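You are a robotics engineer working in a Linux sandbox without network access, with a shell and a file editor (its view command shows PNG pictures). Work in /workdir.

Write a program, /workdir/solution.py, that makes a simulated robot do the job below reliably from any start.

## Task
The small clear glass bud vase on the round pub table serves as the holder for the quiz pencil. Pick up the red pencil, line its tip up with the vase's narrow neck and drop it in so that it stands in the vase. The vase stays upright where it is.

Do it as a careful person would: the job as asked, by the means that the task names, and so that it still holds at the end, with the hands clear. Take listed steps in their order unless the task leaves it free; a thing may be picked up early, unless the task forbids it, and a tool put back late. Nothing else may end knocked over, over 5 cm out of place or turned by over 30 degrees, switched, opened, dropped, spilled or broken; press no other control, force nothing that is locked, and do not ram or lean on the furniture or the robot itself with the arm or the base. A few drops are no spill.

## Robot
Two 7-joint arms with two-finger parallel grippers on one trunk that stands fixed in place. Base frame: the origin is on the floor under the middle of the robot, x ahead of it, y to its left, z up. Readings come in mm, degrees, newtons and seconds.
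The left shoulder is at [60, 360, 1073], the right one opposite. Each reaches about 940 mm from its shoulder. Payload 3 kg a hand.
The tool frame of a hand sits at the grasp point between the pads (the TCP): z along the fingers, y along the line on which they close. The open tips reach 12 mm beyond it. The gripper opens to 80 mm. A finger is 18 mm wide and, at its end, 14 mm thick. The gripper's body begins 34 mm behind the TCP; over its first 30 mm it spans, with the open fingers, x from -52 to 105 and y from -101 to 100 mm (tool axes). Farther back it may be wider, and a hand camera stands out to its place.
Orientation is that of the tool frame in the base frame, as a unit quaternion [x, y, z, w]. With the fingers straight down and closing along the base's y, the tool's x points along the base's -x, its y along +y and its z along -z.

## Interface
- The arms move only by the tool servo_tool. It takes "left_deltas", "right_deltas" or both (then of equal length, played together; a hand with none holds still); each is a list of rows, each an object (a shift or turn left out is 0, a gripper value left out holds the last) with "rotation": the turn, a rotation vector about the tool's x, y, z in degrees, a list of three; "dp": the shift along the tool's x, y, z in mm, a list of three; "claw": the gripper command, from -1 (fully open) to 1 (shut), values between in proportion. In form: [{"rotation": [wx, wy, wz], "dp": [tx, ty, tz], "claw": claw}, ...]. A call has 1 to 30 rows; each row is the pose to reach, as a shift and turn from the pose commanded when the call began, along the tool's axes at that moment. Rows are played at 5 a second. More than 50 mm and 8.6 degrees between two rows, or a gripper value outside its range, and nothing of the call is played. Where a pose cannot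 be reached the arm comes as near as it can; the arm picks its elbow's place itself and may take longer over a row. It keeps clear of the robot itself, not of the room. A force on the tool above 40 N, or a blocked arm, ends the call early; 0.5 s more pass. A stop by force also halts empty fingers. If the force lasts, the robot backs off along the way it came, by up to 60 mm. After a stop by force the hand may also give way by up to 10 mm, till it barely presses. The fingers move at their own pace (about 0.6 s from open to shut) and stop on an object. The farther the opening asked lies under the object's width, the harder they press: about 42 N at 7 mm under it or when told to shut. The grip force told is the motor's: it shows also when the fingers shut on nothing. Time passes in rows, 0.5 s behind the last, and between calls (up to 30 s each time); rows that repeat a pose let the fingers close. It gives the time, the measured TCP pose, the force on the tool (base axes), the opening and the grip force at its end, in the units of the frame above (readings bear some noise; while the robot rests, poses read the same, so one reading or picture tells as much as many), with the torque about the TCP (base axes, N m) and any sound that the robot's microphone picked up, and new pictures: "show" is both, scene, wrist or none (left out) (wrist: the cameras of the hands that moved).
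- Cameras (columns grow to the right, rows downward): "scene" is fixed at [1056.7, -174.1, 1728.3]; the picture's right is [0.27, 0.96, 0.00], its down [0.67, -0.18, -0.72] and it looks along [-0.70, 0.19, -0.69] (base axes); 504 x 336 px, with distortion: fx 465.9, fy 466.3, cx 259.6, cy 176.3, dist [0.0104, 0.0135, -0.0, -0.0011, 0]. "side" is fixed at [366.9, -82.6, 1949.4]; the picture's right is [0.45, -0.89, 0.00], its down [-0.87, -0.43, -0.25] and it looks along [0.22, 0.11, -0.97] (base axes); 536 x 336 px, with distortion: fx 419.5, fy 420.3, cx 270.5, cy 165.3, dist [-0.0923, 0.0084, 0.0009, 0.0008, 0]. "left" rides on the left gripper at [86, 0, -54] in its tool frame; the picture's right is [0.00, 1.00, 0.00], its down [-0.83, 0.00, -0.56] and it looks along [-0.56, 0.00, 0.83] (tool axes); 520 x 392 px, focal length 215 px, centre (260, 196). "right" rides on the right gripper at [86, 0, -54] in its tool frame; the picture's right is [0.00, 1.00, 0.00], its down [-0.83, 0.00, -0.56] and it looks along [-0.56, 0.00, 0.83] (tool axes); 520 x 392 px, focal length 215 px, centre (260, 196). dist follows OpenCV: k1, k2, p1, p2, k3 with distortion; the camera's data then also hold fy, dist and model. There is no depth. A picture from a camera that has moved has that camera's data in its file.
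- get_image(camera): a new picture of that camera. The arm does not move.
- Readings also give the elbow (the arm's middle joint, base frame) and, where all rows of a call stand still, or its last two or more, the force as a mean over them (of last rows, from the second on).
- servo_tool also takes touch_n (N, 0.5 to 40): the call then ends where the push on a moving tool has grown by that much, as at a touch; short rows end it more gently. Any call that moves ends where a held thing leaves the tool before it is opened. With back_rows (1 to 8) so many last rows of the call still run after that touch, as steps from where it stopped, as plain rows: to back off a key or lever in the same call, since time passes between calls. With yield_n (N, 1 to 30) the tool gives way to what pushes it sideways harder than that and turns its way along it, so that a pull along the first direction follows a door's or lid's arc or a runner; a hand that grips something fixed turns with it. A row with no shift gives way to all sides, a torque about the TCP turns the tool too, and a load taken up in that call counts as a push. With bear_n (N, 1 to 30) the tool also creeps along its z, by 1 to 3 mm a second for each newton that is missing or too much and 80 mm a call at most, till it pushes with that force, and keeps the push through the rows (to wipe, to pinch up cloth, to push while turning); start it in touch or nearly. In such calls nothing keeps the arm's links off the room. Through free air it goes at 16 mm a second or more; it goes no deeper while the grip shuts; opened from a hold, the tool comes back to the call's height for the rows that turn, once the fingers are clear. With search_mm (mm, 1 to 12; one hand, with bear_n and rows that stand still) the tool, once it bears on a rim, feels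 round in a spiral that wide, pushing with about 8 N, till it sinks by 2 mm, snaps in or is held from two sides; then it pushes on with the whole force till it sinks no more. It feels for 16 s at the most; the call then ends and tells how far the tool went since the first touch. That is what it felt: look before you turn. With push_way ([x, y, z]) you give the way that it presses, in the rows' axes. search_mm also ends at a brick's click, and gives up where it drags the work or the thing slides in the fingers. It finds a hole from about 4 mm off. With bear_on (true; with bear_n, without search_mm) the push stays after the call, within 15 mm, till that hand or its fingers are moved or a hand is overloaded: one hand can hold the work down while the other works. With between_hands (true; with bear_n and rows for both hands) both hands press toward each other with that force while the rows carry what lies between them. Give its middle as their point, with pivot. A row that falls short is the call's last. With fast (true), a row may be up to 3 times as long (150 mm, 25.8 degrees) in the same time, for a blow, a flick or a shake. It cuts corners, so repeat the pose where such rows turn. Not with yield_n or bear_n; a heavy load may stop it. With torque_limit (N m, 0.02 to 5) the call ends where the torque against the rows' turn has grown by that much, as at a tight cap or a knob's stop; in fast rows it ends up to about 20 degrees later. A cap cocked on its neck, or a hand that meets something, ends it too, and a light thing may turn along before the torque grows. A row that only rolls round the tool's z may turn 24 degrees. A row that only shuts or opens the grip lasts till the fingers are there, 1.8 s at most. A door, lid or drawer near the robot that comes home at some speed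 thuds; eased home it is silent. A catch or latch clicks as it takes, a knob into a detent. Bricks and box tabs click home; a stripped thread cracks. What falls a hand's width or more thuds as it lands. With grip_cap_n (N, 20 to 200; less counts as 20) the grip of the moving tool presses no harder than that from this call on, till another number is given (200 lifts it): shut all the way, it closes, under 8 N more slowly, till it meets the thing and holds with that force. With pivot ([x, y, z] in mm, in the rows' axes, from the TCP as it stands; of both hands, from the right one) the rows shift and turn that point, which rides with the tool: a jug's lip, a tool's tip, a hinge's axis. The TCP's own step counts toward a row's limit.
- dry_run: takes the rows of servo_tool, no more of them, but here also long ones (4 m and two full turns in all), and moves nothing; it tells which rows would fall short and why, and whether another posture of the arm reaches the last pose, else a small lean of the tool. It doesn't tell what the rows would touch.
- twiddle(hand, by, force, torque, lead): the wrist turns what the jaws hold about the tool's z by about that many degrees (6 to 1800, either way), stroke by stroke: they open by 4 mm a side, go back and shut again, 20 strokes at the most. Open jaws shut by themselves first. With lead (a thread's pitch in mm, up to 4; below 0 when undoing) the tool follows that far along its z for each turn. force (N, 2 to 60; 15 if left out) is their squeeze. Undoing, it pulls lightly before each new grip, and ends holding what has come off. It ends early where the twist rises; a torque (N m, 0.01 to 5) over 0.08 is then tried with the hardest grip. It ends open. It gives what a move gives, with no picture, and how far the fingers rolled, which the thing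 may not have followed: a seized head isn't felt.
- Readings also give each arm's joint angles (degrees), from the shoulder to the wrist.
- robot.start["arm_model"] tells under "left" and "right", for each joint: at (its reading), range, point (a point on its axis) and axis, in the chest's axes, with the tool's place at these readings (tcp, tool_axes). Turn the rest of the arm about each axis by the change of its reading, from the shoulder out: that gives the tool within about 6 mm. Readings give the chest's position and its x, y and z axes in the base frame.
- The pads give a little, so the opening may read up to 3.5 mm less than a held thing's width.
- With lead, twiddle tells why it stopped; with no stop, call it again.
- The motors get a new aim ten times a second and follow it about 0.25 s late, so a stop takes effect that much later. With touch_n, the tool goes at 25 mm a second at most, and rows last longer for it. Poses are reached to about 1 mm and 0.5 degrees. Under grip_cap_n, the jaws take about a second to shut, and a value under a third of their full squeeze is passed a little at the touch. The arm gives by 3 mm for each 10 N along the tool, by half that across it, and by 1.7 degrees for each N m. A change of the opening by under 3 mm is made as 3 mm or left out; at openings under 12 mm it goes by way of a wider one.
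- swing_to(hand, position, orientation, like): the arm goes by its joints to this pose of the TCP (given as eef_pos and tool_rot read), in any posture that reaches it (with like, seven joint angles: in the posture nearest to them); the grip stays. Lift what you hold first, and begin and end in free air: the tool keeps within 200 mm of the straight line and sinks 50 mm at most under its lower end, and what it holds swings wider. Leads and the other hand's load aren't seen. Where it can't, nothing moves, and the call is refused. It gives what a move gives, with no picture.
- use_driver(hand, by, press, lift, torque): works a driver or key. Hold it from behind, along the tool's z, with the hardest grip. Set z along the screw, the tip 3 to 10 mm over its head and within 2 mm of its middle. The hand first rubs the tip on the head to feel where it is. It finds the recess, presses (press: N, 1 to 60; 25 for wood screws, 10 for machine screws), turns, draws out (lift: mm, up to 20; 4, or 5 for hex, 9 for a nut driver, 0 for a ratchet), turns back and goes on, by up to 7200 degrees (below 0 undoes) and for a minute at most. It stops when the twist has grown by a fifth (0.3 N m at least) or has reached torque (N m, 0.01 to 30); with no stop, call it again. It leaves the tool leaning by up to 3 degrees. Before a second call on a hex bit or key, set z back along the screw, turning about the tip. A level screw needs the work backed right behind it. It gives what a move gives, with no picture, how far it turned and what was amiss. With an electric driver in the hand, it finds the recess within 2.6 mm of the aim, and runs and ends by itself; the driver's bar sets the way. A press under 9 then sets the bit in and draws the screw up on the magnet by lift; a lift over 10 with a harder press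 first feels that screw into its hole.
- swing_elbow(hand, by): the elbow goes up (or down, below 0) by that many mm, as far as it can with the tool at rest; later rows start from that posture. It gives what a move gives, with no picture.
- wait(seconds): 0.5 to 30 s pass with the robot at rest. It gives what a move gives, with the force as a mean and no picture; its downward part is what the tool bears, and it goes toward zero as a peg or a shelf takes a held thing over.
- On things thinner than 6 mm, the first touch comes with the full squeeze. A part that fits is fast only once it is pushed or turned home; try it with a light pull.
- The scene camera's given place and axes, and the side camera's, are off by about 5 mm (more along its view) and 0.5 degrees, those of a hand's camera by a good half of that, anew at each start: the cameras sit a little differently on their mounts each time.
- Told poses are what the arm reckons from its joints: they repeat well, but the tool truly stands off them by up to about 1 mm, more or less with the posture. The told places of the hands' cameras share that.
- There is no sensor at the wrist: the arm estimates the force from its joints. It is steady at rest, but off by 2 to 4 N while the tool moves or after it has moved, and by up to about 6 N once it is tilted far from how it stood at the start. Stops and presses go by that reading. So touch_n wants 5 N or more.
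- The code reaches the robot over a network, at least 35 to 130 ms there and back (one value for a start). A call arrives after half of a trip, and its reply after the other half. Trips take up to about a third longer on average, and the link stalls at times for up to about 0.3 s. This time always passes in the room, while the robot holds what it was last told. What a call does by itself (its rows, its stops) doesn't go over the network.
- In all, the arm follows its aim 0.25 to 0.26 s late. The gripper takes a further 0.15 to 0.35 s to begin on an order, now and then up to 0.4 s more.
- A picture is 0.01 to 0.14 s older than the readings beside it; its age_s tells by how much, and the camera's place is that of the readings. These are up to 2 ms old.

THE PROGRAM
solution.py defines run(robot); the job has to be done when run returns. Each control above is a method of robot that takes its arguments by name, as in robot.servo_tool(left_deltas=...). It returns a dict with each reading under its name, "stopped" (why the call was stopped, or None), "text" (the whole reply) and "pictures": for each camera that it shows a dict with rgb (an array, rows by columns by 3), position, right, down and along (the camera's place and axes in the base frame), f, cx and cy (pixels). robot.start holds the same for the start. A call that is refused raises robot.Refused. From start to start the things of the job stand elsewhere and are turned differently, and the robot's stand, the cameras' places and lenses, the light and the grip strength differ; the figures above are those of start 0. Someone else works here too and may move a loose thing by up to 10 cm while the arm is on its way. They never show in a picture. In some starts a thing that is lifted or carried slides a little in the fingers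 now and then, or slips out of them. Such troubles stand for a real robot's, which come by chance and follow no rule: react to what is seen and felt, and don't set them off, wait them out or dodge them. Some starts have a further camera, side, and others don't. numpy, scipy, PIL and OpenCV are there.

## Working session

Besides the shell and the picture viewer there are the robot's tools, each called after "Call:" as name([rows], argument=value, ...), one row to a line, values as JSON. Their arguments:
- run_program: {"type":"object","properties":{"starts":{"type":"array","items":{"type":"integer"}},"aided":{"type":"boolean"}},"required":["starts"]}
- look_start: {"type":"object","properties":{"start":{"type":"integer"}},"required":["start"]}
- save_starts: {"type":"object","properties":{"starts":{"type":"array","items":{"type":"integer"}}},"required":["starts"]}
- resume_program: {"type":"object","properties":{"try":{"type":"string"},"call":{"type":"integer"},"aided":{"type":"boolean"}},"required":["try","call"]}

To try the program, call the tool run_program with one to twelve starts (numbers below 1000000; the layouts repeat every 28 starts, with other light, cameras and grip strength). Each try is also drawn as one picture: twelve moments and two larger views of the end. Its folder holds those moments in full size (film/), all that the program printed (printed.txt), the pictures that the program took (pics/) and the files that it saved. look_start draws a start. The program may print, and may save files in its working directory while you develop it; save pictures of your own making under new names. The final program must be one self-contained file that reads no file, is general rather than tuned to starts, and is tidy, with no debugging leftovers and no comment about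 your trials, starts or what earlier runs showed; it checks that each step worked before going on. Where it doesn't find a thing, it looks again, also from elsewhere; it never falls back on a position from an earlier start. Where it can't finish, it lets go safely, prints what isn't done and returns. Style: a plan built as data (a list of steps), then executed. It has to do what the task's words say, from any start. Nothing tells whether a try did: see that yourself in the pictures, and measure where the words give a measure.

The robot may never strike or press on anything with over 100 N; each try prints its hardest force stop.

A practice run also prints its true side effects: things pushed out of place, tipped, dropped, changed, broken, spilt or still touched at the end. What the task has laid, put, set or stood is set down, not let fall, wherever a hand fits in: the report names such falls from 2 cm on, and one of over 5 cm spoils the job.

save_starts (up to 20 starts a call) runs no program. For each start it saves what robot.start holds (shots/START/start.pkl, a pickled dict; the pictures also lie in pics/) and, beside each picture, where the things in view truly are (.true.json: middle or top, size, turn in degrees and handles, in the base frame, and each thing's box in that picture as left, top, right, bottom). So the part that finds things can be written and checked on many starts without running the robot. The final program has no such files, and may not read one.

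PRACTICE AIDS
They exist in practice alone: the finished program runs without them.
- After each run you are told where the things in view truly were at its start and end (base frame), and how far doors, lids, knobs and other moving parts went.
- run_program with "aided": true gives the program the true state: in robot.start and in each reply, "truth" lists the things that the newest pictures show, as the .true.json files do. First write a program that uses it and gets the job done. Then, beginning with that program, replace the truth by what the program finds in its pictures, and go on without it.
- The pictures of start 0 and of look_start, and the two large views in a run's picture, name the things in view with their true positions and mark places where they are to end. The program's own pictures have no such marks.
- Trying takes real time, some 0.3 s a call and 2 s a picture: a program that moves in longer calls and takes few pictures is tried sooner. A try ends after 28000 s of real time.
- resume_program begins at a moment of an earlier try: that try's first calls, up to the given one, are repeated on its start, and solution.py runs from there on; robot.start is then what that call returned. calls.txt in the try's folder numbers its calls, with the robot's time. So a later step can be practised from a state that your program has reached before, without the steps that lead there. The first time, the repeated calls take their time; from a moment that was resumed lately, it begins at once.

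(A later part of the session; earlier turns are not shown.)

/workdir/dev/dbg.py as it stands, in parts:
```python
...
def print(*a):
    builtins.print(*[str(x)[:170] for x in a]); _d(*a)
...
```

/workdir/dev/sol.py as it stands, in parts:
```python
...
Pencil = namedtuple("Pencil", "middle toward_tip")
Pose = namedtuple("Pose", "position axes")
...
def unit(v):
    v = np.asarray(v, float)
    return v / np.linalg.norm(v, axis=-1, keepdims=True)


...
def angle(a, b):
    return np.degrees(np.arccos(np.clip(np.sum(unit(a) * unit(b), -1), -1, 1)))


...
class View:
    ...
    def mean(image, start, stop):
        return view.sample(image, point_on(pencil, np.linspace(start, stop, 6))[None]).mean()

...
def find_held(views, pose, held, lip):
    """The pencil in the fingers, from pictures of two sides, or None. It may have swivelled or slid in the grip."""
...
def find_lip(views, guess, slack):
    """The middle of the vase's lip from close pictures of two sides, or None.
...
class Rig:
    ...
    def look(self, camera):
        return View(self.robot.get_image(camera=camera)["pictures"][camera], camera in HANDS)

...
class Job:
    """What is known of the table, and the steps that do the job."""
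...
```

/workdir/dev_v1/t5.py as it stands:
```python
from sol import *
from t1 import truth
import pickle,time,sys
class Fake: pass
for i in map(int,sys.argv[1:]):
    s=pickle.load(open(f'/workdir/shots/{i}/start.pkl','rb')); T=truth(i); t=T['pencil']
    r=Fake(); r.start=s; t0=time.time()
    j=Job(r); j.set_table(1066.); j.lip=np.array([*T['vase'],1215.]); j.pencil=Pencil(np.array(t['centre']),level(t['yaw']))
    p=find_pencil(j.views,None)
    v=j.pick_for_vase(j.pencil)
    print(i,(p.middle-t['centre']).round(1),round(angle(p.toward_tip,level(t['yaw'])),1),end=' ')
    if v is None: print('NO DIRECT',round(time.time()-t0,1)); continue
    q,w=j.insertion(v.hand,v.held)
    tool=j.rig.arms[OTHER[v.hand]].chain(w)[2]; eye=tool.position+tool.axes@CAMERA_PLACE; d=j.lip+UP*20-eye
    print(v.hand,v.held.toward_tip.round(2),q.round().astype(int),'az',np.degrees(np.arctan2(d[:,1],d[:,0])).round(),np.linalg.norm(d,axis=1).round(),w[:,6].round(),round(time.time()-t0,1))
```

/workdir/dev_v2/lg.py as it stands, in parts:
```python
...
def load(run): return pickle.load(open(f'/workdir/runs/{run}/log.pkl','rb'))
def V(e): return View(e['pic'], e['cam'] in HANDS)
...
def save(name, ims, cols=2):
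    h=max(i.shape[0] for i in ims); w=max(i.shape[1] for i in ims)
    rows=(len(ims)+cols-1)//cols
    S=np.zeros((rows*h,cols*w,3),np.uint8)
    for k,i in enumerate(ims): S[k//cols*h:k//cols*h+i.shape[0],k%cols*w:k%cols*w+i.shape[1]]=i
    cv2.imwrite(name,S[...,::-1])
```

```bash
cd /workdir && cat dev/p_pencil.py dev/p_vase.py; cat dev/t20.py; cat dev/lg.py; cat dev/dbg.py; cat dev/build.sh; ls; ls runs 2>/dev/null | tail -30
```

```text
# ---------------------------------------------------------------- finding the pencil

def red_strokes(view):
    """The end rays of each long, thin, red patch of the picture."""
    relief = cv2.morphologyEx(view.red, cv2.MORPH_TOPHAT, np.ones((19, 19), np.uint8))
    mask = ((relief > 0.17) & (view.red > 0.2)).astype(np.uint8)
    _, labels, stats, _ = cv2.connectedComponentsWithStats(mask)
    strokes = []
    for label in np.flatnonzero(stats[1:, cv2.CC_STAT_AREA] > 30) + 1:
        pixels = np.argwhere(labels == label)[:, ::-1].astype(float)
        middle = pixels.mean(0)
        _, spread, directions = np.linalg.svd(pixels - middle, full_matrices=False)
        along = (pixels - middle) @ directions[0]
        if spread[0] > 5 * spread[1] and np.ptp(along) > 18:
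            strokes.append([view.ray(middle + end * directions[0]) for end in (along.min(), along.max())])
    return strokes


def red_profile(view, points, across):
    """How much redder the picture is at these points than on both sides of them."""
    red = [view.sample(view.red, points + across * offset) for offset in (0, -10, 10)]
    return np.clip(red[0] - np.maximum(red[1], red[2]), 0, 0.4)


def shaft_redness(view, points, across):
    """How red a shaft through these points shows. Glare may whiten a facet, so the reddest one counts."""
    return red_profile(view, points + np.arange(-3, 3.1, 1.5)[:, None, None] * across, across).max(0).mean()


def fit_shaft(view, guess, across, along, slack, lean):
    """Shift and lean a guess sideways till it lies on the picture's red line."""
    shifts = np.linspace(-slack, slack, 49)
    slopes = np.radians(np.linspace(-lean, lean, 21))
    offsets = shifts[:, None, None] + slopes[:, None] * (along - along.mean())
    points = point_on(guess, along) + offsets[..., None] * across
    fit = sum(weight * view.sample(view.red, points + across * offset).mean(-1)
              for offset, weight in ((-7.5, -1), (-5.5, -1), (-3, 1), (-1, 1), (1, 1), (3, 1), (5.5, -1), (7.5, -1)))
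    i, j = np.unravel_index(np.argmax(fit), fit.shape)
    return Pencil(guess.middle + (shifts[i] - slopes[j] * along.mean()) * across,
                  unit(guess.toward_tip + slopes[j] * across))


def near_side(view, pencil):
    """The line of the pencil's surface that faces the camera."""
    facing = unit(np.cross(np.cross(pencil.toward_tip, view.eye - pencil.middle), pencil.toward_tip))
    return Pencil(pencil.middle + PENCIL_RADIUS * facing, pencil.toward_tip)


def fit_ends(view, line, slack, ends):
    """How far along itself to shift a pencil so that its paint ends where the picture's does, and how clearly."""
    surface = near_side(view, line)
    shifts = np.arange(-slack, slack + 0.1, 0.5)[:, None]
    reach = np.linspace(0.5, 8, 8)
    step = sum(view.sample(view.red, point_on(surface, shifts + end - np.sign(end) * reach)).mean(1)
               - view.sample(view.red, point_on(surface, shifts + end + np.sign(end) * reach)).mean(1)
               for end in ends)
    return shifts[np.argmax(step), 0], step.max() / len(ends)


def tip_vote(view, pencil):
    """Above 0 where yellow wood and pink eraser lie at the ends that the pencil's direction says."""
    def mean(image, start, stop):
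        return view.sample(image, point_on(pencil, np.linspace(start, stop, 6))[None]).mean()

    wood = mean(view.yellow, RED_TO + 3, RED_TO + 9) - mean(view.yellow, RED_FROM - 9, RED_FROM - 3)
    pink = mean(view.red, RED_FROM - 19, RED_FROM - 15) - mean(view.red, RED_TO + 15, RED_TO + 19)
    return wood + pink


def lying_guesses(views, table):
    """Level lines of the shaft's length on which red strokes of two pictures agree."""
    strokes = [(view, ends) for view in views for ends in red_strokes(view)]
    guesses = []
    for (a, ends_a), (b, ends_b) in itertools.combinations(strokes, 2):
        for paired in (ends_b, ends_b[::-1]) if np.linalg.norm(a.eye - b.eye) > 100 else ():
            (p, miss_p), (q, miss_q) = [meet([a.eye, b.eye], rays) for rays in zip(ends_a, paired)]
            height = (p[2] + q[2]) / 2 if table is None else table + PENCIL_RADIUS
            if (max(miss_p, miss_q) < 10 and 110 < np.linalg.norm(q - p) < 170
                    and max(abs(p[2] - height), abs(q[2] - height)) < 20 and height < min(a.eye[2], b.eye[2])):
                p[2] = q[2] = height
                if all(np.linalg.norm((p + q) / 2 - known.middle) > 10 for known in guesses):
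                    guesses.append(Pencil((p + q) / 2, unit(q - p)))
    return guesses


def find_pencil(views, table):
    """The lying pencil that the pictures agree on best, or None. The table's height may be unknown."""
    along = np.arange(RED_FROM, RED_TO, 3.0)
    best, best_score = None, 0.45
    for guess in lying_guesses(views, table):
        across = np.cross(UP, guess.toward_tip)
        seen, score, vote = [], 0.0, 0.0
        for view in views:
            line = fit_shaft(view, guess, across, along, 16, 4)
            shift, ends = fit_ends(view, line, 24, (RED_FROM, RED_TO))
            line = slid(line, shift)
            red = red_profile(view, point_on(line, along), across).mean()
            if red > 0.15:
                score += red
                vote += np.clip(tip_vote(view, line), -0.3, 0.3)
                seen.append((view, line, np.clip(ends, 0.02, 0.3) / view.slack ** 2))
        if score > best_score and abs(vote) > 0.15:
            centres = [point_on(line, (RED_FROM + RED_TO) / 2) - view.eye for view, line, _ in seen]
            weights = [weight for _, _, weight in seen]
            centre, _ = meet([view.eye for view, _, _ in seen], centres, weights)
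            if table is not None:
                centre[2] = table + PENCIL_RADIUS
            toward_tip = np.sign(vote) * unit(np.average([line.toward_tip for _, line, _ in seen], 0, weights))
            best, best_score = Pencil(centre - toward_tip * (RED_FROM + RED_TO) / 2, toward_tip), score
    return best


def fit_close_end(view, line, across, end):
    """How far along itself to shift a pencil so that this end lies as a close picture shows it, and how well it does.

    Glare may whiten a facet, so the best of several lines counts, and brightness counts beside redness.
    """
    shifts = np.arange(-24, 24.1, 0.5)[:, None]
    colour = np.log(cv2.GaussianBlur(view.rgb, (0, 0), 0.7) + 20)

    def points(start, stop):
        return point_on(near_side(view, line), shifts + np.linspace(start, stop, 10)) + (
            np.arange(-4, 5, 2)[:, None, None, None] * across)

    def paint(*span):
        return np.minimum(red_profile(view, points(*span), across).max(0) / 0.25, 1)

    def anything(*span):
        middle, *sides = [view.sample(colour, points(*span) + across * offset) for offset in (0, -9, 9)]
        brighter = (middle - sides).max(-1).min(0).max(0)
        return np.maximum(np.minimum(brighter / 0.4, 1), paint(*span))

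    if end == TIP_END:
        fit = 2.5 * (paint(RED_TO - 11, RED_TO - 1) - paint(RED_TO + 1, RED_TO + 11)).mean(1)
    else:
        fit = (paint(RED_FROM + 1, RED_FROM + 11) - paint(RED_FROM - 11, RED_FROM - 1)
               + 2 * anything(ERASER_END + 1, ERASER_END + 9) - 2 * anything(ERASER_END - 20, ERASER_END - 2)).mean(1)
    return shifts[np.argmax(fit), 0], fit.max()


def recheck_pencil(view, pencil):
    """The lying pencil as a hand just above it sees it, or None if it is not there."""
    across = np.cross(UP, pencil.toward_tip)
    along = np.arange(RED_FROM + 2, RED_TO - 2, 2.0)
    along = along[view.shows(point_on(pencil, along))]
    if len(along) < 8:
        return None
    line = fit_shaft(view, pencil, across, along, 12, 5)
    if shaft_redness(view, point_on(line, along), across) < 0.15:
        return None
    for end in (ERASER_END, TIP_END):
        place = point_on(line, end + 4 * np.sign(end))
        if view.shows(place) and np.linalg.norm((place - view.eye)[:2]) < 155:
            shift, fit = fit_close_end(view, line, across, end)
            return slid(line, shift) if fit > 1.1 else None
    return line


def trace_shaft(views, line, along, slack, lean, square_to=None):
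    """The line in the room that two pictures show near a guess, or None. It may be known to be square to an axis."""
    normals, offsets = [], []
    for view in views:
        across = unit(np.cross(line.toward_tip, line.middle - view.eye))
        shown = along[view.shows(point_on(line, along))]
        if len(shown) < 12:
            return None
        fit = fit_shaft(view, line, across, shown, slack, lean)
        if shaft_redness(view, point_on(fit, shown), across) < 0.1:
            return None
        normals.append(unit(np.cross(fit.toward_tip, fit.middle - view.eye)))
        offsets.append(normals[-1] @ fit.middle)
    toward_tip = np.linalg.svd(normals + ([] if square_to is None else [1.5 * square_to]))[2][-1]
    toward_tip *= np.sign(toward_tip @ line.toward_tip)
    anchor = np.linalg.solve(normals + [toward_tip], offsets + [toward_tip @ point_on(line, along[-1])])
    return Pencil(anchor - along[-1] * toward_tip, toward_tip)


def find_held(views, pose, held, lip):
    """The pencil in the fingers, from pictures of two sides, or None. It may have swivelled or slid in the grip."""
    guess, jaws = in_room(pose, held), pose.axes[:, 1]
    pivot = point_on(guess, gripped_at(held))
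    along = np.arange(gripped_at(held) + 20, RED_TO - 2, 2.0)
    along = along[point_on(guess, along)[:, 2] > lip[2] + 4]

    def match(view, line):
        across = unit(np.cross(line.toward_tip, line.middle - view.eye))
        points = point_on(line, along) + np.arange(-8, 8.1, 2)[:, None, None] * across
        return red_profile(view, points, across).mean(-1).max()

    swivels = [Pencil(pivot + turn(jaws, by) @ (guess.middle - pivot), turn(jaws, by) @ guess.toward_tip)
               for by in sorted(np.arange(-100, 100.1, 2), key=abs)]
    line = max(swivels, key=lambda line: sum(np.sqrt(match(view, line)) for view in views))
    for slack, lean in ((12, 5), (3, 1.5)):
        line = line and trace_shaft(views, line, along, slack, lean, jaws)
    if line is None or point_on(line, RED_TO)[2] < lip[2] + 15:
        return line
    (first, step), (second, other_step) = [fit_ends(view, line, 60, (RED_TO,)) for view in views]
    return slid(line, (first + second) / 2) if abs(first - second) < 8 and min(step, other_step) > 0.1 else line


def find_standing(views, lip):
    """The pencil standing in the vase, from pictures of two sides, or None."""
    line = Pencil(lip + UP * (VASE_FLOOR + TIP_END - LIP_HEIGHT), -UP)
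    for slack, lean in ((12, 8), (3, 2)):
        line = line and trace_shaft(views, line, np.arange(RED_FROM, 20, 2.0), slack, lean)
    return line if line and angle(line.toward_tip, -UP) < 15 and off_axis(lip, line) < LIP_RADIUS else None


# ---------------------------------------------------------------- finding the vase

def line_field(view):
    """Per pixel, how clearly a line or edge runs there, and which way (as a doubled angle)."""
    grey = cv2.GaussianBlur(np.log(view.rgb.mean(2) + 12), (0, 0), 1.0)
    gy, gx = np.gradient(grey)
    (gxy, gxx), gyy = np.gradient(gx), np.gradient(gy, axis=0)
    energy = gx * gx + gy * gy + 2.5 * (gxx * gxx + gyy * gyy + 2 * gxy * gxy)
    field = np.dstack([gx * gx - gy * gy + 2.5 * (gxx * gxx - gyy * gyy), 2 * gx * gy + 5 * gxy * (gxx + gyy)])
    around = cv2.GaussianBlur(np.sqrt(energy), (0, 0), 6)
    field /= (energy + 2 * around ** 2 + 0.012 ** 2)[..., None]
    return field - cv2.GaussianBlur(field, (0, 0), 8)


def outline_match(view, field, feet):
    """How well the picture shows the bulb, the neck and the lip of a vase at each of these places."""
    def match(points, normals):
        values = view.sample(field, points)
        nx, ny = normals @ view.axes[0], normals @ view.axes[1]
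        return (values[..., 0] * (nx * nx - ny * ny) + values[..., 1] * 2 * nx * ny) / (nx * nx + ny * ny + 1e-9)

    to_eye = view.eye - feet
    bearing = np.degrees(np.arctan2(to_eye[:, 1:2], to_eye[:, :1]))
    parts = []
    for heights in (np.arange(4, 80, 5.0), np.arange(82, 138, 8.0)):
        radii = np.interp(heights, *VASE_WALL.T)
        slopes = (np.interp(heights + 3, *VASE_WALL.T) - np.interp(heights - 3, *VASE_WALL.T)) / 6
        cosine = (radii + slopes * (to_eye[:, 2:] - heights)) / np.hypot(to_eye[:, :1], to_eye[:, 1:2])
        aside = np.degrees(np.arccos(np.clip(cosine, -1, 1)))
        sides = [match(feet[:, None] + out * radii[:, None] + UP * heights[:, None], out - UP * slopes[:, None])
                 for out in (level(bearing + aside), level(bearing - aside))]
        parts.append(((sides[0] + sides[1]) * (np.abs(cosine) < 1)).mean(1) / 2)
    out = level(np.arange(0, 360, 15.0))
    lip = feet[:, None] + UP * LIP_HEIGHT + out * LIP_RADIUS
    parts.append(match(lip, np.cross(lip - view.eye, np.cross(UP, out))).mean(1))
    return np.stack(parts, 1)


def vase_evidence(view, grid):
    """A map over the table of how much this picture speaks for a vase standing there."""
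    field = line_field(view)
    parts = np.vstack([outline_match(view, field, feet) for feet in np.array_split(grid.reshape(-1, 3), 12)])
    evidence = np.maximum(parts @ (0.25, 0.25, 0.5), 0).reshape(grid.shape[:2]).astype(np.float32) ** 2
    width = 2 * round(view.slack / GRID_STEP) + 1
    return cv2.dilate(evidence, cv2.getStructuringElement(cv2.MORPH_ELLIPSE, (width, width)))


def fit_lip(view, guess, slack):
    """The ray to the middle of the vase's lip near a guess, and how clearly the vase shows there."""
    sight = unit(guess - view.eye)
    across = unit(np.cross(sight, UP))
    steps = np.arange(-slack, slack + 0.1, 0.5)
    lips = (guess + steps[:, None, None] * across + steps[:, None] * np.cross(across, sight)).reshape(-1, 3)
    match = outline_match(view, line_field(view), lips - UP * LIP_HEIGHT) @ (0.2, 0.3, 0.5)
    smooth = cv2.GaussianBlur(match.reshape(len(steps), -1), (0, 0), 3)  # the glass shows as several lines
    return unit(lips[np.argmax(smooth)] - view.eye), smooth.max()


def find_lip(views, guess, slack):
    """The middle of the vase's lip from close pictures of two sides, or None.

    Like the held pencil, it is placed by its sideways bearings alone, so that both share the camera's error.
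    """
    rays, matches = zip(*[fit_lip(view, guess, slack) for view in views])
    normals = np.cross(rays, UP)[:, :2]
    place = np.linalg.solve(normals, [normal @ view.eye[:2] for normal, view in zip(normals, views)])
    heights = [view.eye[2] + ray[2] * np.linalg.norm(place - view.eye[:2]) / np.linalg.norm(ray[:2])
               for view, ray in zip(views, rays)]
    clear = min(matches) > LIP_MATCH and np.mean(matches) > LIP_MATCH + 0.02
    return np.append(place, np.mean(heights)) if clear and np.ptp(heights) < 14 else None


def shows_vase(view, lip):
    return fit_lip(view, lip, 8)[1] > LIP_MATCH


def clutter(views, spot):
    """How far from bare the table looks round a spot. The plainest picture counts: an arm may be in the others."""
    patch = (point_on(spot, np.arange(-112, 113, 4))[:, None]
             + np.arange(-48, 49, 4)[:, None] * np.cross(UP, spot.toward_tip))
    greys = [np.log(view.sample(view.rgb, patch).mean(2) + 12) for view in views if view.shows(patch).all()]
    return min((np.percentile(np.abs(grey - cv2.blur(grey, (7, 7))), 99) for grey in greys), default=1.0)
from lg import *
import glob,os
from scipy.spatial.transform import Rotation
R={k:[] for k in ('line','neck_old','neck_new','az')}
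for d in sorted(d for p in sys.argv[1:] for d in glob.glob(f'/workdir/runs/{p}*')):
    L=load(os.path.basename(d)); 
    for k,e in enumerate(L):
        if e['step']=='enter_neck' and L[k-1]['step']=='line_up' and k+1<len(L) and L[k+1]['step']=='enter_neck':
            def meas(a,b,newlip):
                vs=[V(a),V(b)]; h=b['hand']; pose=Pose(np.array(b['now'][h+'_eef_pos']),Rotation.from_quat(b['now'][h+'_tool_rot']).as_matrix())
                lip=find_lip(vs,b['lip'],8) if newlip else b['lip']
                if lip is None: return np.array([np.nan]*2)
                p=find_held(vs,pose,Pencil(*b['held']),lip); T=b['truth']
                if p is None: return np.array([np.nan]*2)
                return (p.middle-lip)[:2]-np.subtract(T['pencil']['centre'],T['bud vase']['centre'])[:2]
            if e['truth']['pencil']['tilt']<80 or 'bud vase' not in e['truth']: continue
            r=[meas(L[k-2],L[k-1],1),meas(e,L[k+1],0),meas(e,L[k+1],1)]
            s=[unit((e['lip']-V(x).eye)[:2]) for x in (e,L[k+1])]; az=angle(*s)
            for n,x in zip(R,r+[az]): R[n].append(x)
            if max(np.linalg.norm(r,axis=1))>1.7 or np.isnan(r).any(): print(os.path.basename(d),e['n'],np.round(r,1).tolist(),round(az),[x['pic'].get('age_s') for x in (e,L[k+1])])
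for n in list(R)[:3]:
    x=np.linalg.norm(R[n],axis=1); print(n,len(x),np.isnan(x).sum(),'rms %.2f'%np.sqrt(np.nanmean(x**2)),np.nanpercentile(x,[50,90,100]))
x=np.linalg.norm((np.array(R['line'])+R['neck_new'])/2,axis=1); print('avg',np.sqrt(np.nanmean(x**2)),np.nanpercentile(x,[50,90,100])); print(np.sort(R['az']).round())
import pickle, sys, numpy as np, cv2
sys.path.insert(0,'/workdir/dev')
from sol import *
np.set_printoptions(suppress=True, linewidth=200, precision=2)
def load(run): return pickle.load(open(f'/workdir/runs/{run}/log.pkl','rb'))
def V(e): return View(e['pic'], e['cam'] in HANDS)
def tp(e):
    t=e['truth']['pencil']; return Pencil(np.array(t['centre'],float), level(t['yaw']))
def draw(e, pts=(), scale=2, col=(0,255,0)):
    v=V(e); im=cv2.resize(e['pic']['rgb'],None,fx=scale,fy=scale,interpolation=cv2.INTER_CUBIC)
    for p in pts:
        u=(v.project(np.array(p,float))+0.5)*scale-0.5
        cv2.circle(im,tuple(int(round(x)) for x in u),2,col,-1)
    return im
def save(name, ims, cols=2):
    h=max(i.shape[0] for i in ims); w=max(i.shape[1] for i in ims)
    rows=(len(ims)+cols-1)//cols
    S=np.zeros((rows*h,cols*w,3),np.uint8)
    for k,i in enumerate(ims): S[k//cols*h:k//cols*h+i.shape[0],k%cols*w:k%cols*w+i.shape[1]]=i
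    cv2.imwrite(name,S[...,::-1])


# ======================= development wrapper =======================
import pickle, time, traceback, builtins
_LOG, _DET, _JOB, _CALLS = [], [], [], []
_run = run
def _d(*a): _DET.append(' '.join(str(x) for x in a))
def print(*a):
    builtins.print(*[str(x)[:170] for x in a]); _d(*a)
def _truth(reply):
    return {t['name']: t for t in reply.get('truth', []) or [] if 'centre' in t}
def _now(n): return {k: v for k, v in n.items() if k not in ('pictures', 'text', 'truth')}
class _Spy:
    def __init__(s, robot):
        s.r = robot; s.start = robot.start; s.Refused = robot.Refused; s.now = robot.start; s.truth = _truth(robot.start); s.n = 0; s.step = ''
        for c, p in robot.start['pictures'].items():
            _LOG.append(dict(n=0, cam=c, pic=p, truth=dict(s.truth), step='start', now=_now(s.now)))
    def __getattr__(s, name):
        f = getattr(s.r, name)
        def call(**kw):
            s.n += 1
            try: r = f(**kw)
            except s.r.Refused as e:
                _d('   REFUSED', s.n, name, e); raise
            if 'left_eef_pos' in r: s.now = r
            if 'left_eef_pos' in r: _CALLS.append(f"{s.n} {name} {s.step} t={r['time']} "+' | '.join(f"{r[h+'_eef_pos']} w={r[h+'_width']} F={r[h+'_contact_force']}" for h in HANDS)+' '+str(kw)[-150:]+' '+str(r.get('text'))[:0])
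            if r.get('stopped'): _d('   stop', s.n, r['stopped'][:130], s.now['left_eef_pos'], s.now['right_eef_pos'], s.now['left_contact_force'], s.now['right_contact_force'])
            for k in r:
                if 'sound' in k or 'hear' in k: _d('   SOUND', s.n, k, r[k])
            t = _truth(r); j = _JOB[0] if _JOB else None
            k = 'bud vase'
            if k in t and k in s.truth and np.linalg.norm(np.subtract(t[k]['centre'], s.truth[k]['centre'])) > 1.5:
                print('   VASE MOVED', s.n, s.step, s.truth[k]['centre'], '->', t[k]['centre'], t[k]['tilt'])
            if 'pencil' in t and 'pencil' in s.truth and j and j.stage == LOOSE and np.linalg.norm(np.subtract(t['pencil']['centre'], s.truth['pencil']['centre'])) > 2.5:
                _d('   PENCIL', s.n, s.now['time'], s.truth['pencil']['centre'], '->', t['pencil']['centre'], t['pencil']['yaw'], t['pencil']['tilt'])
            s.truth.update(t)
            for c, p in (r.get('pictures') or {}).items():
                _LOG.append(dict(n=s.n, cam=c, pic=p, truth=dict(s.truth), fresh=list(t), step=s.step, now=_now(s.now), stage=j and j.stage,
                                 lip=j and j.lip, hand=j and j.hand, held=j and j.hand and j.rig.held[j.hand] and tuple(j.rig.held[j.hand]), pencil=j and j.pencil and tuple(j.pencil), table=j and j.table))
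            return r
        return call
_init = Job.__init__
def _new(self, robot):
    _init(self, robot); _JOB.append(self)
Job.__init__ = _new
def _wrap(f):
    def g(job):
        spy = job.rig.robot; spy.step = f.__name__; t = time.process_time()
        try: return f(job)
        finally: _d(f'[{spy.n:3d} t={spy.now["time"]:.0f} cpu {time.process_time()-t:.0f}] {f.__name__}', job.hand, job.stage, 'table', job.table and round(job.table, 1), 'lip', job.lip is not None and job.lip.round(1), 'pencil', job.pencil is not None and job.pencil.middle.round(1), job.pick and job.pick.grip)
    return g
for _l in (PLAN, RECOVER, GIVE_UP): _l[:] = [Step(s.name, _wrap(s.action), s.stages) for s in _l]
_fit_lip = fit_lip
def fit_lip(view, guess, slack):
    r = _fit_lip(view, guess, slack); _d(f'      lip match {r[1]:.2f}'); return r
_measure = Job.sight_pencil
def _m(job, *a, **k):
    r = _measure(job, *a, **k); spy = job.rig.robot; T = spy.truth; h = job.rig.held[job.hand]
    txt = ''
    if 'pencil' in T and h is not None:
        p = in_room(job.rig.pose(job.hand), h)
        txt = f" true p-v {np.subtract(T['pencil']['centre'], T['bud vase']['centre']) - (0, 0, 74)} tilt {T['pencil']['tilt']} est {(p.middle - job.lip).round(1)}"
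    _d('   measure', spy.n, np.round(r, 1), 'held', h.middle.round(1), np.degrees(h.toward_tip[1:]).round(1), txt)
    return r
Job.sight_pencil = _m
def run(robot):
    np.set_printoptions(suppress=True, linewidth=200)
    try: _run(_Spy(robot))
    finally:
        pickle.dump(_LOG, open('log.pkl', 'wb')); open('moves.txt', 'w').write('\n'.join(_CALLS) + '\n'); open('detail.txt', 'w').write('\n'.join(_DET) + '\n')
#!/bin/bash
# build.sh [dbg]  -> /workdir/solution.py
cd /workdir/dev
cat p_head.py p_pencil.py p_vase.py p_arm.py p_job.py > sol.py
cp sol.py ../solution.py
for x in "$@"; do cat $x.py >> ../solution.py; done
candidate1.py
dev
dev_v1
dev_v2
pics
runs
shots
solution.py
start0
013_start5
013_start54
013_start55
013_start6
014_start1
014_start10
014_start15
014_start17
014_start19
014_start2
014_start20
014_start24
014_start4
014_start7
014_start9
015_start100
015_start101
015_start102
015_start103
015_start104
015_start105
015_start106
015_start107
015_start108
015_start109
015_start110
015_start111
016_start103
016_start109
017_start103
```

```bash
cd /workdir/dev && cat t5.py; cat > t21.py <<'EOF'
from lg import *
import glob,os
from scipy.spatial.transform import Rotation
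rows=[]
for d in sorted(d for p in sys.argv[1:] for d in glob.glob(f'/workdir/runs/{p}*')):
    if not os.path.exists(d+'/log.pkl'): continue
    L=load(os.path.basename(d))
    for k,e in enumerate(L):
        if e['step']=='enter_neck' and L[k-1]['step']=='line_up' and k+1<len(L) and L[k+1]['step']=='enter_neck':
            a,b=L[k-2],L[k-1]
            T=b['truth']
            if 'bud vase' not in T or T['pencil']['tilt']<80: continue
            vs=[V(a),V(b)]; h=b['hand']; pose=Pose(np.array(b['now'][h+'_eef_pos']),Rotation.from_quat(b['now'][h+'_tool_rot']).as_matrix())
            lip=find_lip(vs,b['lip'],8)
            if lip is None: continue
            p=find_held(vs,pose,Pencil(*b['held']),lip)
            if p is None: continue
            err=(p.middle-lip)[:2]-np.subtract(T['pencil']['centre'],T['bud vase']['centre'])[:2]
            s=[unit((lip-v.eye)[:2]) for v in vs]; az=angle(*s)
            ds=[np.linalg.norm(lip-v.eye) for v in vs]
            per=[err@np.array([-x[1],x[0]]) for x in s]
            pit=[np.degrees(np.arcsin(unit(v.eye-lip)[2])) for v in vs]
            rows.append((np.linalg.norm(err),az,*ds,*per,*pit))
            print(os.path.basename(d),np.round(rows[-1],1))
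R=np.array(rows); np.save('t21.npy',R)
q=np.hypot(R[:,2],R[:,3])/np.sin(np.radians(R[:,1]))
for lo,hi in ((0,330),(330,400),(400,480),(480,2000)):
    m=(q>=lo)&(q<hi); print(lo,hi,m.sum(),np.sqrt(np.mean(R[m,0]**2)).round(2),R[m,0].max().round(2) if m.any() else None)
D=R[:,2:4].ravel(); E=R[:,4:6].ravel()
for lo,hi in ((0,220),(220,260),(260,320),(320,500)):
    m=(D>=lo)&(D<hi); print('dist',lo,hi,m.sum(),np.sqrt(np.mean(E[m]**2)).round(2))
EOF
python t21.py 009 010 011 012 013 014 016 017 2>&1 | tail -80
```

```text
from sol import *
from t1 import truth
import pickle,time,sys
np.set_printoptions(suppress=True, linewidth=200)
class Fake: pass
def setq(rig,hand,q):
    rig.now=dict(rig.now); rig.now[hand+'_joint angles']=q
def edge(rig,hand,goal,held):
    r=rig.route(hand,goal)
    if r is None: return None
    q=[rig.joints(hand)]+r; qs=np.vstack([np.linspace(a,b,15) for a,b in zip(q,q[1:])])
    t=rig.arms[hand].chain(qs)[2]; m=t.position+t.axes@held.middle
    return len(r), round(476-np.hypot(m[:,0]-926,m[:,1]-7).max()), round(m[:,2].max()-1066), round(np.abs(np.diff(q,axis=0)).max(1).sum())
def mk(i):
    s=pickle.load(open(f'/workdir/shots/{i}/start.pkl','rb')); T=truth(i); t=T['pencil']
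    r=Fake(); r.start=s
    j=Job(r); j.table=1066.; j.keep_above(LIP_HEIGHT); j.lip=np.array([*T['vase'],1215.]); j.pencil=Pencil(np.array(t['centre'],float),level(t['yaw']))
    return j,T
if __name__=='__main__':
  for i in map(int,sys.argv[1:]):
    t0=time.time(); j,T=mk(i); t=T['pencil']
    p=find_pencil(j.views,1066.)
    v=j.pick_for_vase(j.pencil)
    print(i,round((p.middle-t['centre'])@p.toward_tip,1),end=' ')
    if v is None:
        for pick in j.picks(j.pencil, (-62, -30, 0, 30, 60))[:16]:
            for place in j.put_downs(pick.hand, pick.held)[:4]:
                v = j.pick_for_vase(in_room(place.poses[0], pick.held))
                if v: break
            if v: break
        if v is None: print('FAIL'); continue
        setq(j.rig,OTHER[pick.hand],j.rig.rest[OTHER[pick.hand]]); setq(j.rig,pick.hand,pick.joints[-1]); j.rig.held[pick.hand]=pick.held
        print('RELOC',pick.hand,tuple(pick.grip),in_room(place.poses[0], pick.held).middle[:2].round(),edge(j.rig,pick.hand,place.joints[-1],pick.held),end=' '); j.rig.held[pick.hand]=None
    q,w=j.insertion(v.hand,v.held)
    setq(j.rig,OTHER[v.hand],j.rig.rest[OTHER[v.hand]]); setq(j.rig,v.hand,v.joints[-1]); j.rig.held[v.hand]=v.held
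    tool=j.rig.arms[OTHER[v.hand]].chain(w)[2]; eye=tool.position+tool.axes@CAMERA_PLACE; d=j.lip+UP*20-eye
    print(v.hand,tuple(v.grip),'edge',edge(j.rig,v.hand,q,v.held),'az',np.degrees(np.arctan2(d[:,1],d[:,0])).round(),np.linalg.norm(d,axis=1).round(),round(time.time()-t0,1))
010_start11 [  0.9  68.4 204.2 207.3  -0.1   0.8  53.5  52.5]
010_start12 [  1.3  68.7 206.2 206.5  -1.3  -0.6  52.9  52.7]
010_start13 [  0.6  69.4 205.7 206.   -0.2   0.5  53.2  52.8]
010_start14 [  0.5  68.7 243.5 205.8  -0.1   0.4  52.5  52.2]
010_start15 [  1.5  61.4 241.5 288.9  -0.2  -1.4  53.6  41.4]
010_start16 [  1.6  50.5 289.1 349.1   0.9  -0.4  41.1  40.5]
010_start17 [  0.8  69.1 204.8 207.2   0.4  -0.4  53.4  52.6]
010_start18 [  0.6  70.2 204.9 205.2   0.5   0.5  53.8  53.4]
010_start19 [  1.3  39.9 295.4 352.6  -0.1   0.8  40.3  40.4]
010_start20 [  0.8  68.5 202.4 203.   -0.6  -0.8  52.7  52.3]
011_start21 [  1.4  69.9 246.5 292.1  -0.9   0.7  51.8  40.8]
011_start22 [  2.3  51.  348.  287.    2.    0.4  40.5  41.3]
011_start23 [  1.1  71.8 205.5 204.8   0.8   1.   54.3  54.6]
011_start24 [  0.3  59.2 204.4 205.    0.3   0.2  53.1  52.8]
011_start25 [  1.4  40.1 293.1 353.5  -0.3   0.6  41.3  40.6]
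013_start0 [  1.5  67.7 206.4 205.3  -1.5  -0.2  52.5  52.5]
013_start1 [  0.2  68.  245.1 296.6   0.1  -0.2  52.3  40.1]
013_start26 [  1.4  70.  204.2 204.3  -1.4  -0.3  53.   53.1]
013_start27 [  0.8  59.5 208.  207.4  -0.8  -0.7  53.5  53.5]
013_start3 [  0.7  58.3 246.8 207.7   0.5  -0.2  52.1  52.2]
013_start33 [  1.3  68.8 207.  209.3   0.4  -1.   53.5  52.5]
013_start34 [  0.6  49.3 355.6 295.4   0.5   0.5  40.1  40.5]
013_start46 [  1.2  70.2 202.8 201.9   0.6   1.2  53.7  41.8]
013_start5 [  0.1  71.  204.9 204.6  -0.1  -0.1  53.9  53.9]
013_start54 [  0.8  70.6 203.2 204.   -0.7   0.2  53.8  53.2]
013_start55 [  1.   71.4 206.1 204.7   0.5  -0.6  53.8  54.3]
013_start6 [  0.2  51.  286.2 344.1  -0.2  -0.2  40.2  40.2]
014_start1 [  0.4  80.  241.2 355.   -0.    0.4  41.7  52. ]
014_start10 [  1.3  49.8 296.6 360.2   1.2   1.1  42.3  41.3]
014_start15 [  0.5  61.9 240.4 287.8  -0.1  -0.4  53.4  41.3]
014_start19 [  1.2  38.7 300.  359.7   0.7  -0.1  40.1  40. ]
014_start20 [  1.5  70.1 201.1 204.3  -0.2  -1.4  42.2  53.3]
014_start24 [  1.3  59.8 204.1 204.1  -0.1   1.1  53.1  52.9]
014_start4 [  2.2  60.6 237.9 351.6  -0.8   1.4  41.6  51.9]
014_start7 [  1.3  58.  245.6 296.3  -0.7   0.6  52.2  40. ]
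014_start9 [  0.3  63.6 282.9 240.1  -0.1  -0.3  42.1  53.6]
016_start103 [  1.3  38.9 300.4 359.    0.7   1.2  39.9  39.9]
016_start109 [  0.5  50.3 238.5 290.4  -0.1   0.3  54.2  40.9]
0 330 15 1.07 1.54
330 400 5 0.81 1.29
400 480 7 0.95 1.49
480 2000 11 1.4 2.25
dist 0 220 38 0.72
dist 220 260 11 0.47
dist 260 320 16 0.66
dist 320 500 11 0.95
```

```bash
cd /workdir/dev && python - <<'EOF'
from lg import *
L=load('016_start103')
print(L[-1]['truth'])
EOF
cat inj_modes.py | head -30; cat t13.py; cat ed.py
cat > inj_scene.py <<'EOF'


_sp = Job.sight_pencil
def _sp2(job, views):
    spy = job.rig.robot; step = spy.step; spy.step = step + '_fixed'
    for c in job.rig.fixed_cameras: job.rig.look(c)
    spy.step = step
    return _sp(job, views)
Job.sight_pencil = _sp2
EOF
./build.sh dbg inj_scene
```

```text
{'pencil': {'name': 'pencil', 'centre': [801.0, -76.0, 1164.0], 'size': [172.0, 8.0, 8.0], 'yaw': 101.0, 'tilt': 88, 'foot_top_z': [1078.0, 1251.0]}, 'bud vase': {'name': 'bud vase', 'centre': [800.0, -77.0, 1141.0], 'size': [69.0, 69.0, 150.0], 'yaw': 5.0, 'tilt': 0, 'foot_top_z': [1066.0, 1216.0]}, 'marker': {'name': 'marker', 'centre': [831.0, -230.0, 1074.0], 'size': [15.0, 130.0, 17.0], 'yaw': -135.0, 'tilt': 33, 'foot_top_z': [1062.0, 1085.0]}, 'far pub table': {'name': 'far pub table', 'centre': [1032.0, 42.0, 533.0], 'size': [1159.0, 1159.0, 1066.0], 'yaw': -73.0, 'tilt': 0, 'foot_top_z': [0.0, 1066.0]}}


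# dev injection: one fault per layout
_MODES = {(782, 76): 'lip_before', (816, -6): 'lip_after', (798, 21): 'nopencil', (806, -68): 'drop_hover', (856, -35): 'drop_off',
          (824, -86): 'drop_neck', (663, -110): 'drop_off', (798, -81): 'nolip', (674, -25): 'lip_after', (547, -6): 'drop_off', (689, -15): 'lip_before'}
_done = Counter()
def _mode(job):
    t = job.rig.robot.truth.get('bud vase')
    if t is None: t = [x for x in job.rig.robot.start['truth'] if x['name'] == 'bud vase'][0]; t = dict(centre=t.get('centre') or t['top'])
    if not hasattr(job, 'mode'):
        job.mode = min(_MODES.items(), key=lambda kv: np.hypot(*np.subtract(kv[0], t['centre'][:2])))[1]; print('MODE', job.mode)
    return job.mode
def _after(k, modes, f):
    act = PLAN[k].action
    def g(job):
        act(job)
        if _mode(job) in modes and not _done[k]:
            _done[k] += 1; f(job)
    PLAN[k] = Step(PLAN[k].name, g, PLAN[k].stages)
def _shift(job): job.lip = job.lip + (-45, -55, 0)
def _drop(job): job.rig.grip(job.hand, 14); job.rig.robot.wait(seconds=1); job.rig.grip(job.hand, 0)
def _drop_off(job):
    p = job.rig.pose(job.hand); job.rig.glide(job.hand, Pose(p.position + (-14, 12, 15), turn((1, 1, 0), 6) @ p.axes)); _drop(job)
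_after(1, ['lip_before'], _shift); _after(4, ['lip_after'], _shift); _after(6, ['drop_hover'], _drop); _after(5, ['drop_off'], _drop_off); _after(7, ['drop_neck'], _drop)
_fp, _fl = find_pencil, find_lip
def find_pencil(views, table):
    if _mode(_JOB[0]) == 'nopencil' and _done['p'] < 4:
        _done['p'] += 1; return None
    return _fp(views[4:] if _JOB[0].mode == 'nopencil' and len(views) > 8 else views, table)
def find_lip(*a):
import re,sys,glob,os,numpy as np
for d in [d for p in sys.argv[1:] for d in sorted(glob.glob(f'/workdir/runs/{p}*'),key=lambda d:int(d.split('start')[-1]))]:
    L=open(d+'/detail.txt').read().split('\n'); out=[]; nm=0; last=''
    for i,l in enumerate(L):
        if 'measure' in l: nm+=1; last=l
        if l.startswith('Could'):
            mv=[x for x in L[max(0,i-4):i+6] if 'PENCIL' in x]
            out.append('|'+l.split(': ')[1][:28]+(' MOVED'+re.sub(r'.*?(\[.*?\]) -> (\[.*?\]).*',lambda m:'%.0f'%np.linalg.norm(np.subtract(eval(m[1]),eval(m[2]))),max(mv,key=len)) if mv else ''))
        if ' stop ' in l:
            z=[eval(x)[2] for x in re.findall(r'\[[^\]]*\]',l)[:2]]
            if 'as much as' not in l: out.append('STOP:'+l.split('): ')[1][:24]+str(z))
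            elif min(z)>1100: out.append('catch%s'%z)
        if 'SOUND' in l: out.append(l.split()[-1])
        if '] enter_neck' in l:
            m=re.search(r'true p-v (\[.*?\]) tilt (\d+) est (\[.*?\])',last)
            if m: t,e=[np.array(x.strip('[]').split(),float) for x in (m[1],m[3])]; out.append('true%s err%s'%(t[:2],(e-t).round(1)))
            out.append('held'+re.search(r'held (\[.*?\] \[.*?\])',last)[1])
    ms=[float(x.split()[-1]) for x in L if 'lip match' in x]
    print(os.path.basename(d),'n',nm,'lip %.2f'%min(ms),re.sub(' +',' ',' '.join(out)))
def sub(f,a,b,n=1):
    s=open(f).read(); assert s.count(a)==n,(f,a,s.count(a)); open(f,'w').write(s.replace(a,b))
```

Call:
run_program(starts=[240,243,246,249,230,234,228,239,225,231,233,245], aided=true)

```text
start 240: the program ran to its end; ended at 154 s after 102 calls; force stops 0; side effects: none; picture: runs/018_start240/film.png
truly, at the start (base frame, mm): pencil middle [615.0, 167.0, 1070.0], turned 98.0 degrees; bud vase top [861.0, 105.0, 1078.0], turned 20.0 degrees
truly, at the end (base frame, mm): pencil middle [861.0, 106.0, 1164.0], turned -26.0 degrees; bud vase top [861.0, 105.0, 1078.0], turned 20.0 degrees
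Could not pick up the pencil: the pencil is not seen where it lay
Done: the pencil stands in the vase.

start 243: the program ran to its end; ended at 185 s after 114 calls; force stops 0; side effects: none; picture: runs/018_start243/film.png
truly, at the start (base frame, mm): pencil middle [594.0, -10.0, 1070.0], turned -67.0 degrees; bud vase top [798.0, -81.0, 1078.0], turned 5.0 degrees
truly, at the end (base frame, mm): pencil middle [799.0, -82.0, 1164.0], turned 103.0 degrees
Could not pick up the pencil: the pencil is not seen where it lay
   VASE MOVED 101 let_go [799.0, -82.0, 1142.0] -> [798.0, -81.0, 1141.0] 0
Done: the pencil stands in the vase.

start 246: the program ran to its end; ended at 118 s after 75 calls; force stops 0; side effects: none; picture: runs/018_start246/film.png
truly, at the start (base frame, mm): pencil middle [513.0, -125.0, 1070.0], turned -34.0 degrees; bud vase top [848.0, -177.0, 1078.0], turned 167.0 degrees; marker middle [792.0, -339.0, 1075.0], turned -135.0 degrees
truly, at the end (base frame, mm): pencil middle [847.0, -177.0, 1164.0], turned -88.0 degrees; bud vase top [848.0, -177.0, 1078.0], turned 167.0 degrees
Done: the pencil stands in the vase.

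start 249: the program ran to its end; ended at 178 s after 115 calls; force stops 0; side effects: none; picture: runs/018_start249/film.png
truly, at the start (base frame, mm): pencil middle [612.0, 178.0, 1070.0], turned 109.0 degrees; bud vase top [816.0, -88.0, 1078.0], turned -78.0 degrees; marker middle [721.0, -269.0, 1075.0], turned -135.0 degrees; bud vase middle [816.0, -88.0, 1141.0], turned -78.0 degrees
truly, at the end (base frame, mm): pencil middle [816.0, -87.0, 1164.0], turned -91.0 degrees; bud vase top [816.0, -88.0, 1078.0], turned -78.0 degrees
Could not pick up the pencil: the pencil is not seen where it lay
Could not check the result: the pencil is not seen standing in the vase
Done: the pencil stands in the vase.

start 230: the program ran to its end; ended at 166 s after 102 calls; force stops 0; side effects: none; picture: runs/018_start230/film.png
truly, at the start (base frame, mm): pencil middle [823.0, 42.0, 1070.0], turned 121.0 degrees; marker middle [827.0, -304.0, 1075.0], turned -135.0 degrees; bud vase middle [858.0, -112.0, 1141.0], turned -64.0 degrees
truly, at the end (base frame, mm): pencil middle [857.0, -112.0, 1165.0], turned -60.0 degrees; bud vase top [858.0, -112.0, 1078.0], turned -64.0 degrees
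Done: the pencil stands in the vase.

start 234: the program ran to its end; ended at 410 s after 273 calls; force stops 0; side effects: none; picture: runs/018_start234/film.png
truly, at the start (base frame, mm): pencil middle [747.0, 103.0, 1070.0], turned -92.0 degrees; bud vase top [856.0, -35.0, 1078.0], turned 102.0 degrees
truly, at the end (base frame, mm): pencil middle [856.0, -35.0, 1164.0], turned 95.0 degrees; bud vase top [856.0, -35.0, 1078.0], turned 102.0 degrees
Could not lay the pencil where its eraser end can be taken: the pencil is not seen where it lay
Could not pick up the pencil: the right hand did not reach its goal (stopped in row 4 (right hand): the held thing left the tool; the commanded pose is now the measured o
Could not pick up the pencil: the right hand did not reach its goal (stopped in row 1 (right hand): the held thing left the tool; the commanded pose is now the measured o
   VASE MOVED 261 let_go [857.0, -37.0, 1142.0] -> [856.0, -35.0, 1141.0] 0
Done: the pencil stands in the vase.

start 228: the program ran to its end; ended at 163 s after 106 calls; force stops 0; side effects: none; picture: runs/018_start228/film.png
truly, at the start (base frame, mm): pencil middle [644.0, -47.0, 1070.0], turned -101.0 degrees; bud vase top [816.0, -6.0, 1078.0], turned 71.0 degrees; marker middle [827.0, -304.0, 1075.0], turned -135.0 degrees; bud vase middle [816.0, -6.0, 1141.0], turned 71.0 degrees
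truly, at the end (base frame, mm): pencil middle [815.0, -7.0, 1164.0], turned -27.0 degrees; bud vase top [816.0, -6.0, 1078.0], turned 71.0 degrees
Could not pick up the pencil: the pencil is not seen where it lay
Done: the pencil stands in the vase.

start 239: the program ran to its end; ended at 181 s after 133 calls; force stops 0; side effects: none; picture: runs/018_start239/film.png
truly, at the start (base frame, mm): pencil middle [645.0, -41.0, 1070.0], turned 29.0 degrees; bud vase top [824.0, -86.0, 1078.0], turned 111.0 degrees; marker middle [792.0, -269.0, 1075.0], turned -135.0 degrees
truly, at the end (base frame, mm): pencil middle [823.0, -86.0, 1165.0], turned -95.0 degrees; bud vase top [824.0, -86.0, 1078.0], turned 111.0 degrees
Could not pick up the pencil: the right hand did not reach its goal (stopped in row 3 (right hand): the held thing left the tool; the commanded pose is now the measured o
Done: the pencil stands in the vase.

start 225: the program ran to its end; ended at 298 s after 210 calls; force stops 0; side effects: none; picture: runs/018_start225/film.png
truly, at the start (base frame, mm): pencil middle [584.0, -49.0, 1070.0], turned 162.0 degrees; bud vase top [782.0, 77.0, 1078.0], turned -96.0 degrees; marker middle [792.0, -198.0, 1075.0], turned -135.0 degrees; bud vase middle [782.0, 77.0, 1141.0], turned -96.0 degrees
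truly, at the end (base frame, mm): pencil middle [783.0, 76.0, 1164.0], turned 147.0 degrees; bud vase top [782.0, 77.0, 1078.0], turned -96.0 degrees
Could not pick up the pencil: the pencil is not seen where it lay
Could not pick up the pencil: the right hand did not reach its goal (stopped in row 6 (right hand): the held thing left the tool; the commanded pose is now the measured o
Could not pick up the pencil: the right hand did not reach its goal (stopped in row 5 (right hand): the held thing left the tool; the commanded pose is now the measured o
Done: the pencil stands in the vase.

start 231: the program ran to its end; ended at 153 s after 99 calls; force stops 0; side effects: none; picture: runs/018_start231/film.png
truly, at the start (base frame, mm): pencil middle [528.0, 42.0, 1070.0], turned -18.0 degrees; bud vase top [798.0, 21.0, 1078.0], turned -158.0 degrees; marker middle [757.0, -304.0, 1075.0], turned -135.0 degrees; bud vase middle [798.0, 21.0, 1141.0], turned -158.0 degrees
truly, at the end (base frame, mm): pencil middle [798.0, 22.0, 1164.0], turned -44.0 degrees; bud vase top [798.0, 21.0, 1078.0], turned -158.0 degrees
Could not pick up the pencil: the pencil is not seen where it lay
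Done: the pencil stands in the vase.

start 233: the program ran to its end; ended at 178 s after 115 calls; force stops 0; side effects: none; picture: runs/018_start233/film.png
truly, at the start (base frame, mm): pencil middle [627.0, 216.0, 1070.0], turned 30.0 degrees; bud vase top [806.0, -68.0, 1078.0], turned 27.0 degrees; marker middle [757.0, -233.0, 1075.0], turned -135.0 degrees
truly, at the end (base frame, mm): pencil middle [806.0, -67.0, 1164.0], turned -93.0 degrees
Could not pick up the pencil: the pencil is not seen where it lay
Done: the pencil stands in the vase.

start 245: the program ran to its end; ended at 115 s after 74 calls; force stops 0; side effects: none; picture: runs/018_start245/film.png
truly, at the start (base frame, mm): pencil middle [648.0, -140.0, 1070.0], turned 16.0 degrees; bud vase top [790.0, -57.0, 1078.0], turned -60.0 degrees; marker middle [792.0, -340.0, 1075.0], turned -135.0 degrees; bud vase middle [790.0, -57.0, 1141.0], turned -60.0 degrees
truly, at the end (base frame, mm): pencil middle [790.0, -56.0, 1165.0], turned -58.0 degrees; bud vase top [790.0, -57.0, 1078.0], turned -60.0 degrees
Done: the pencil stands in the vase.
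```

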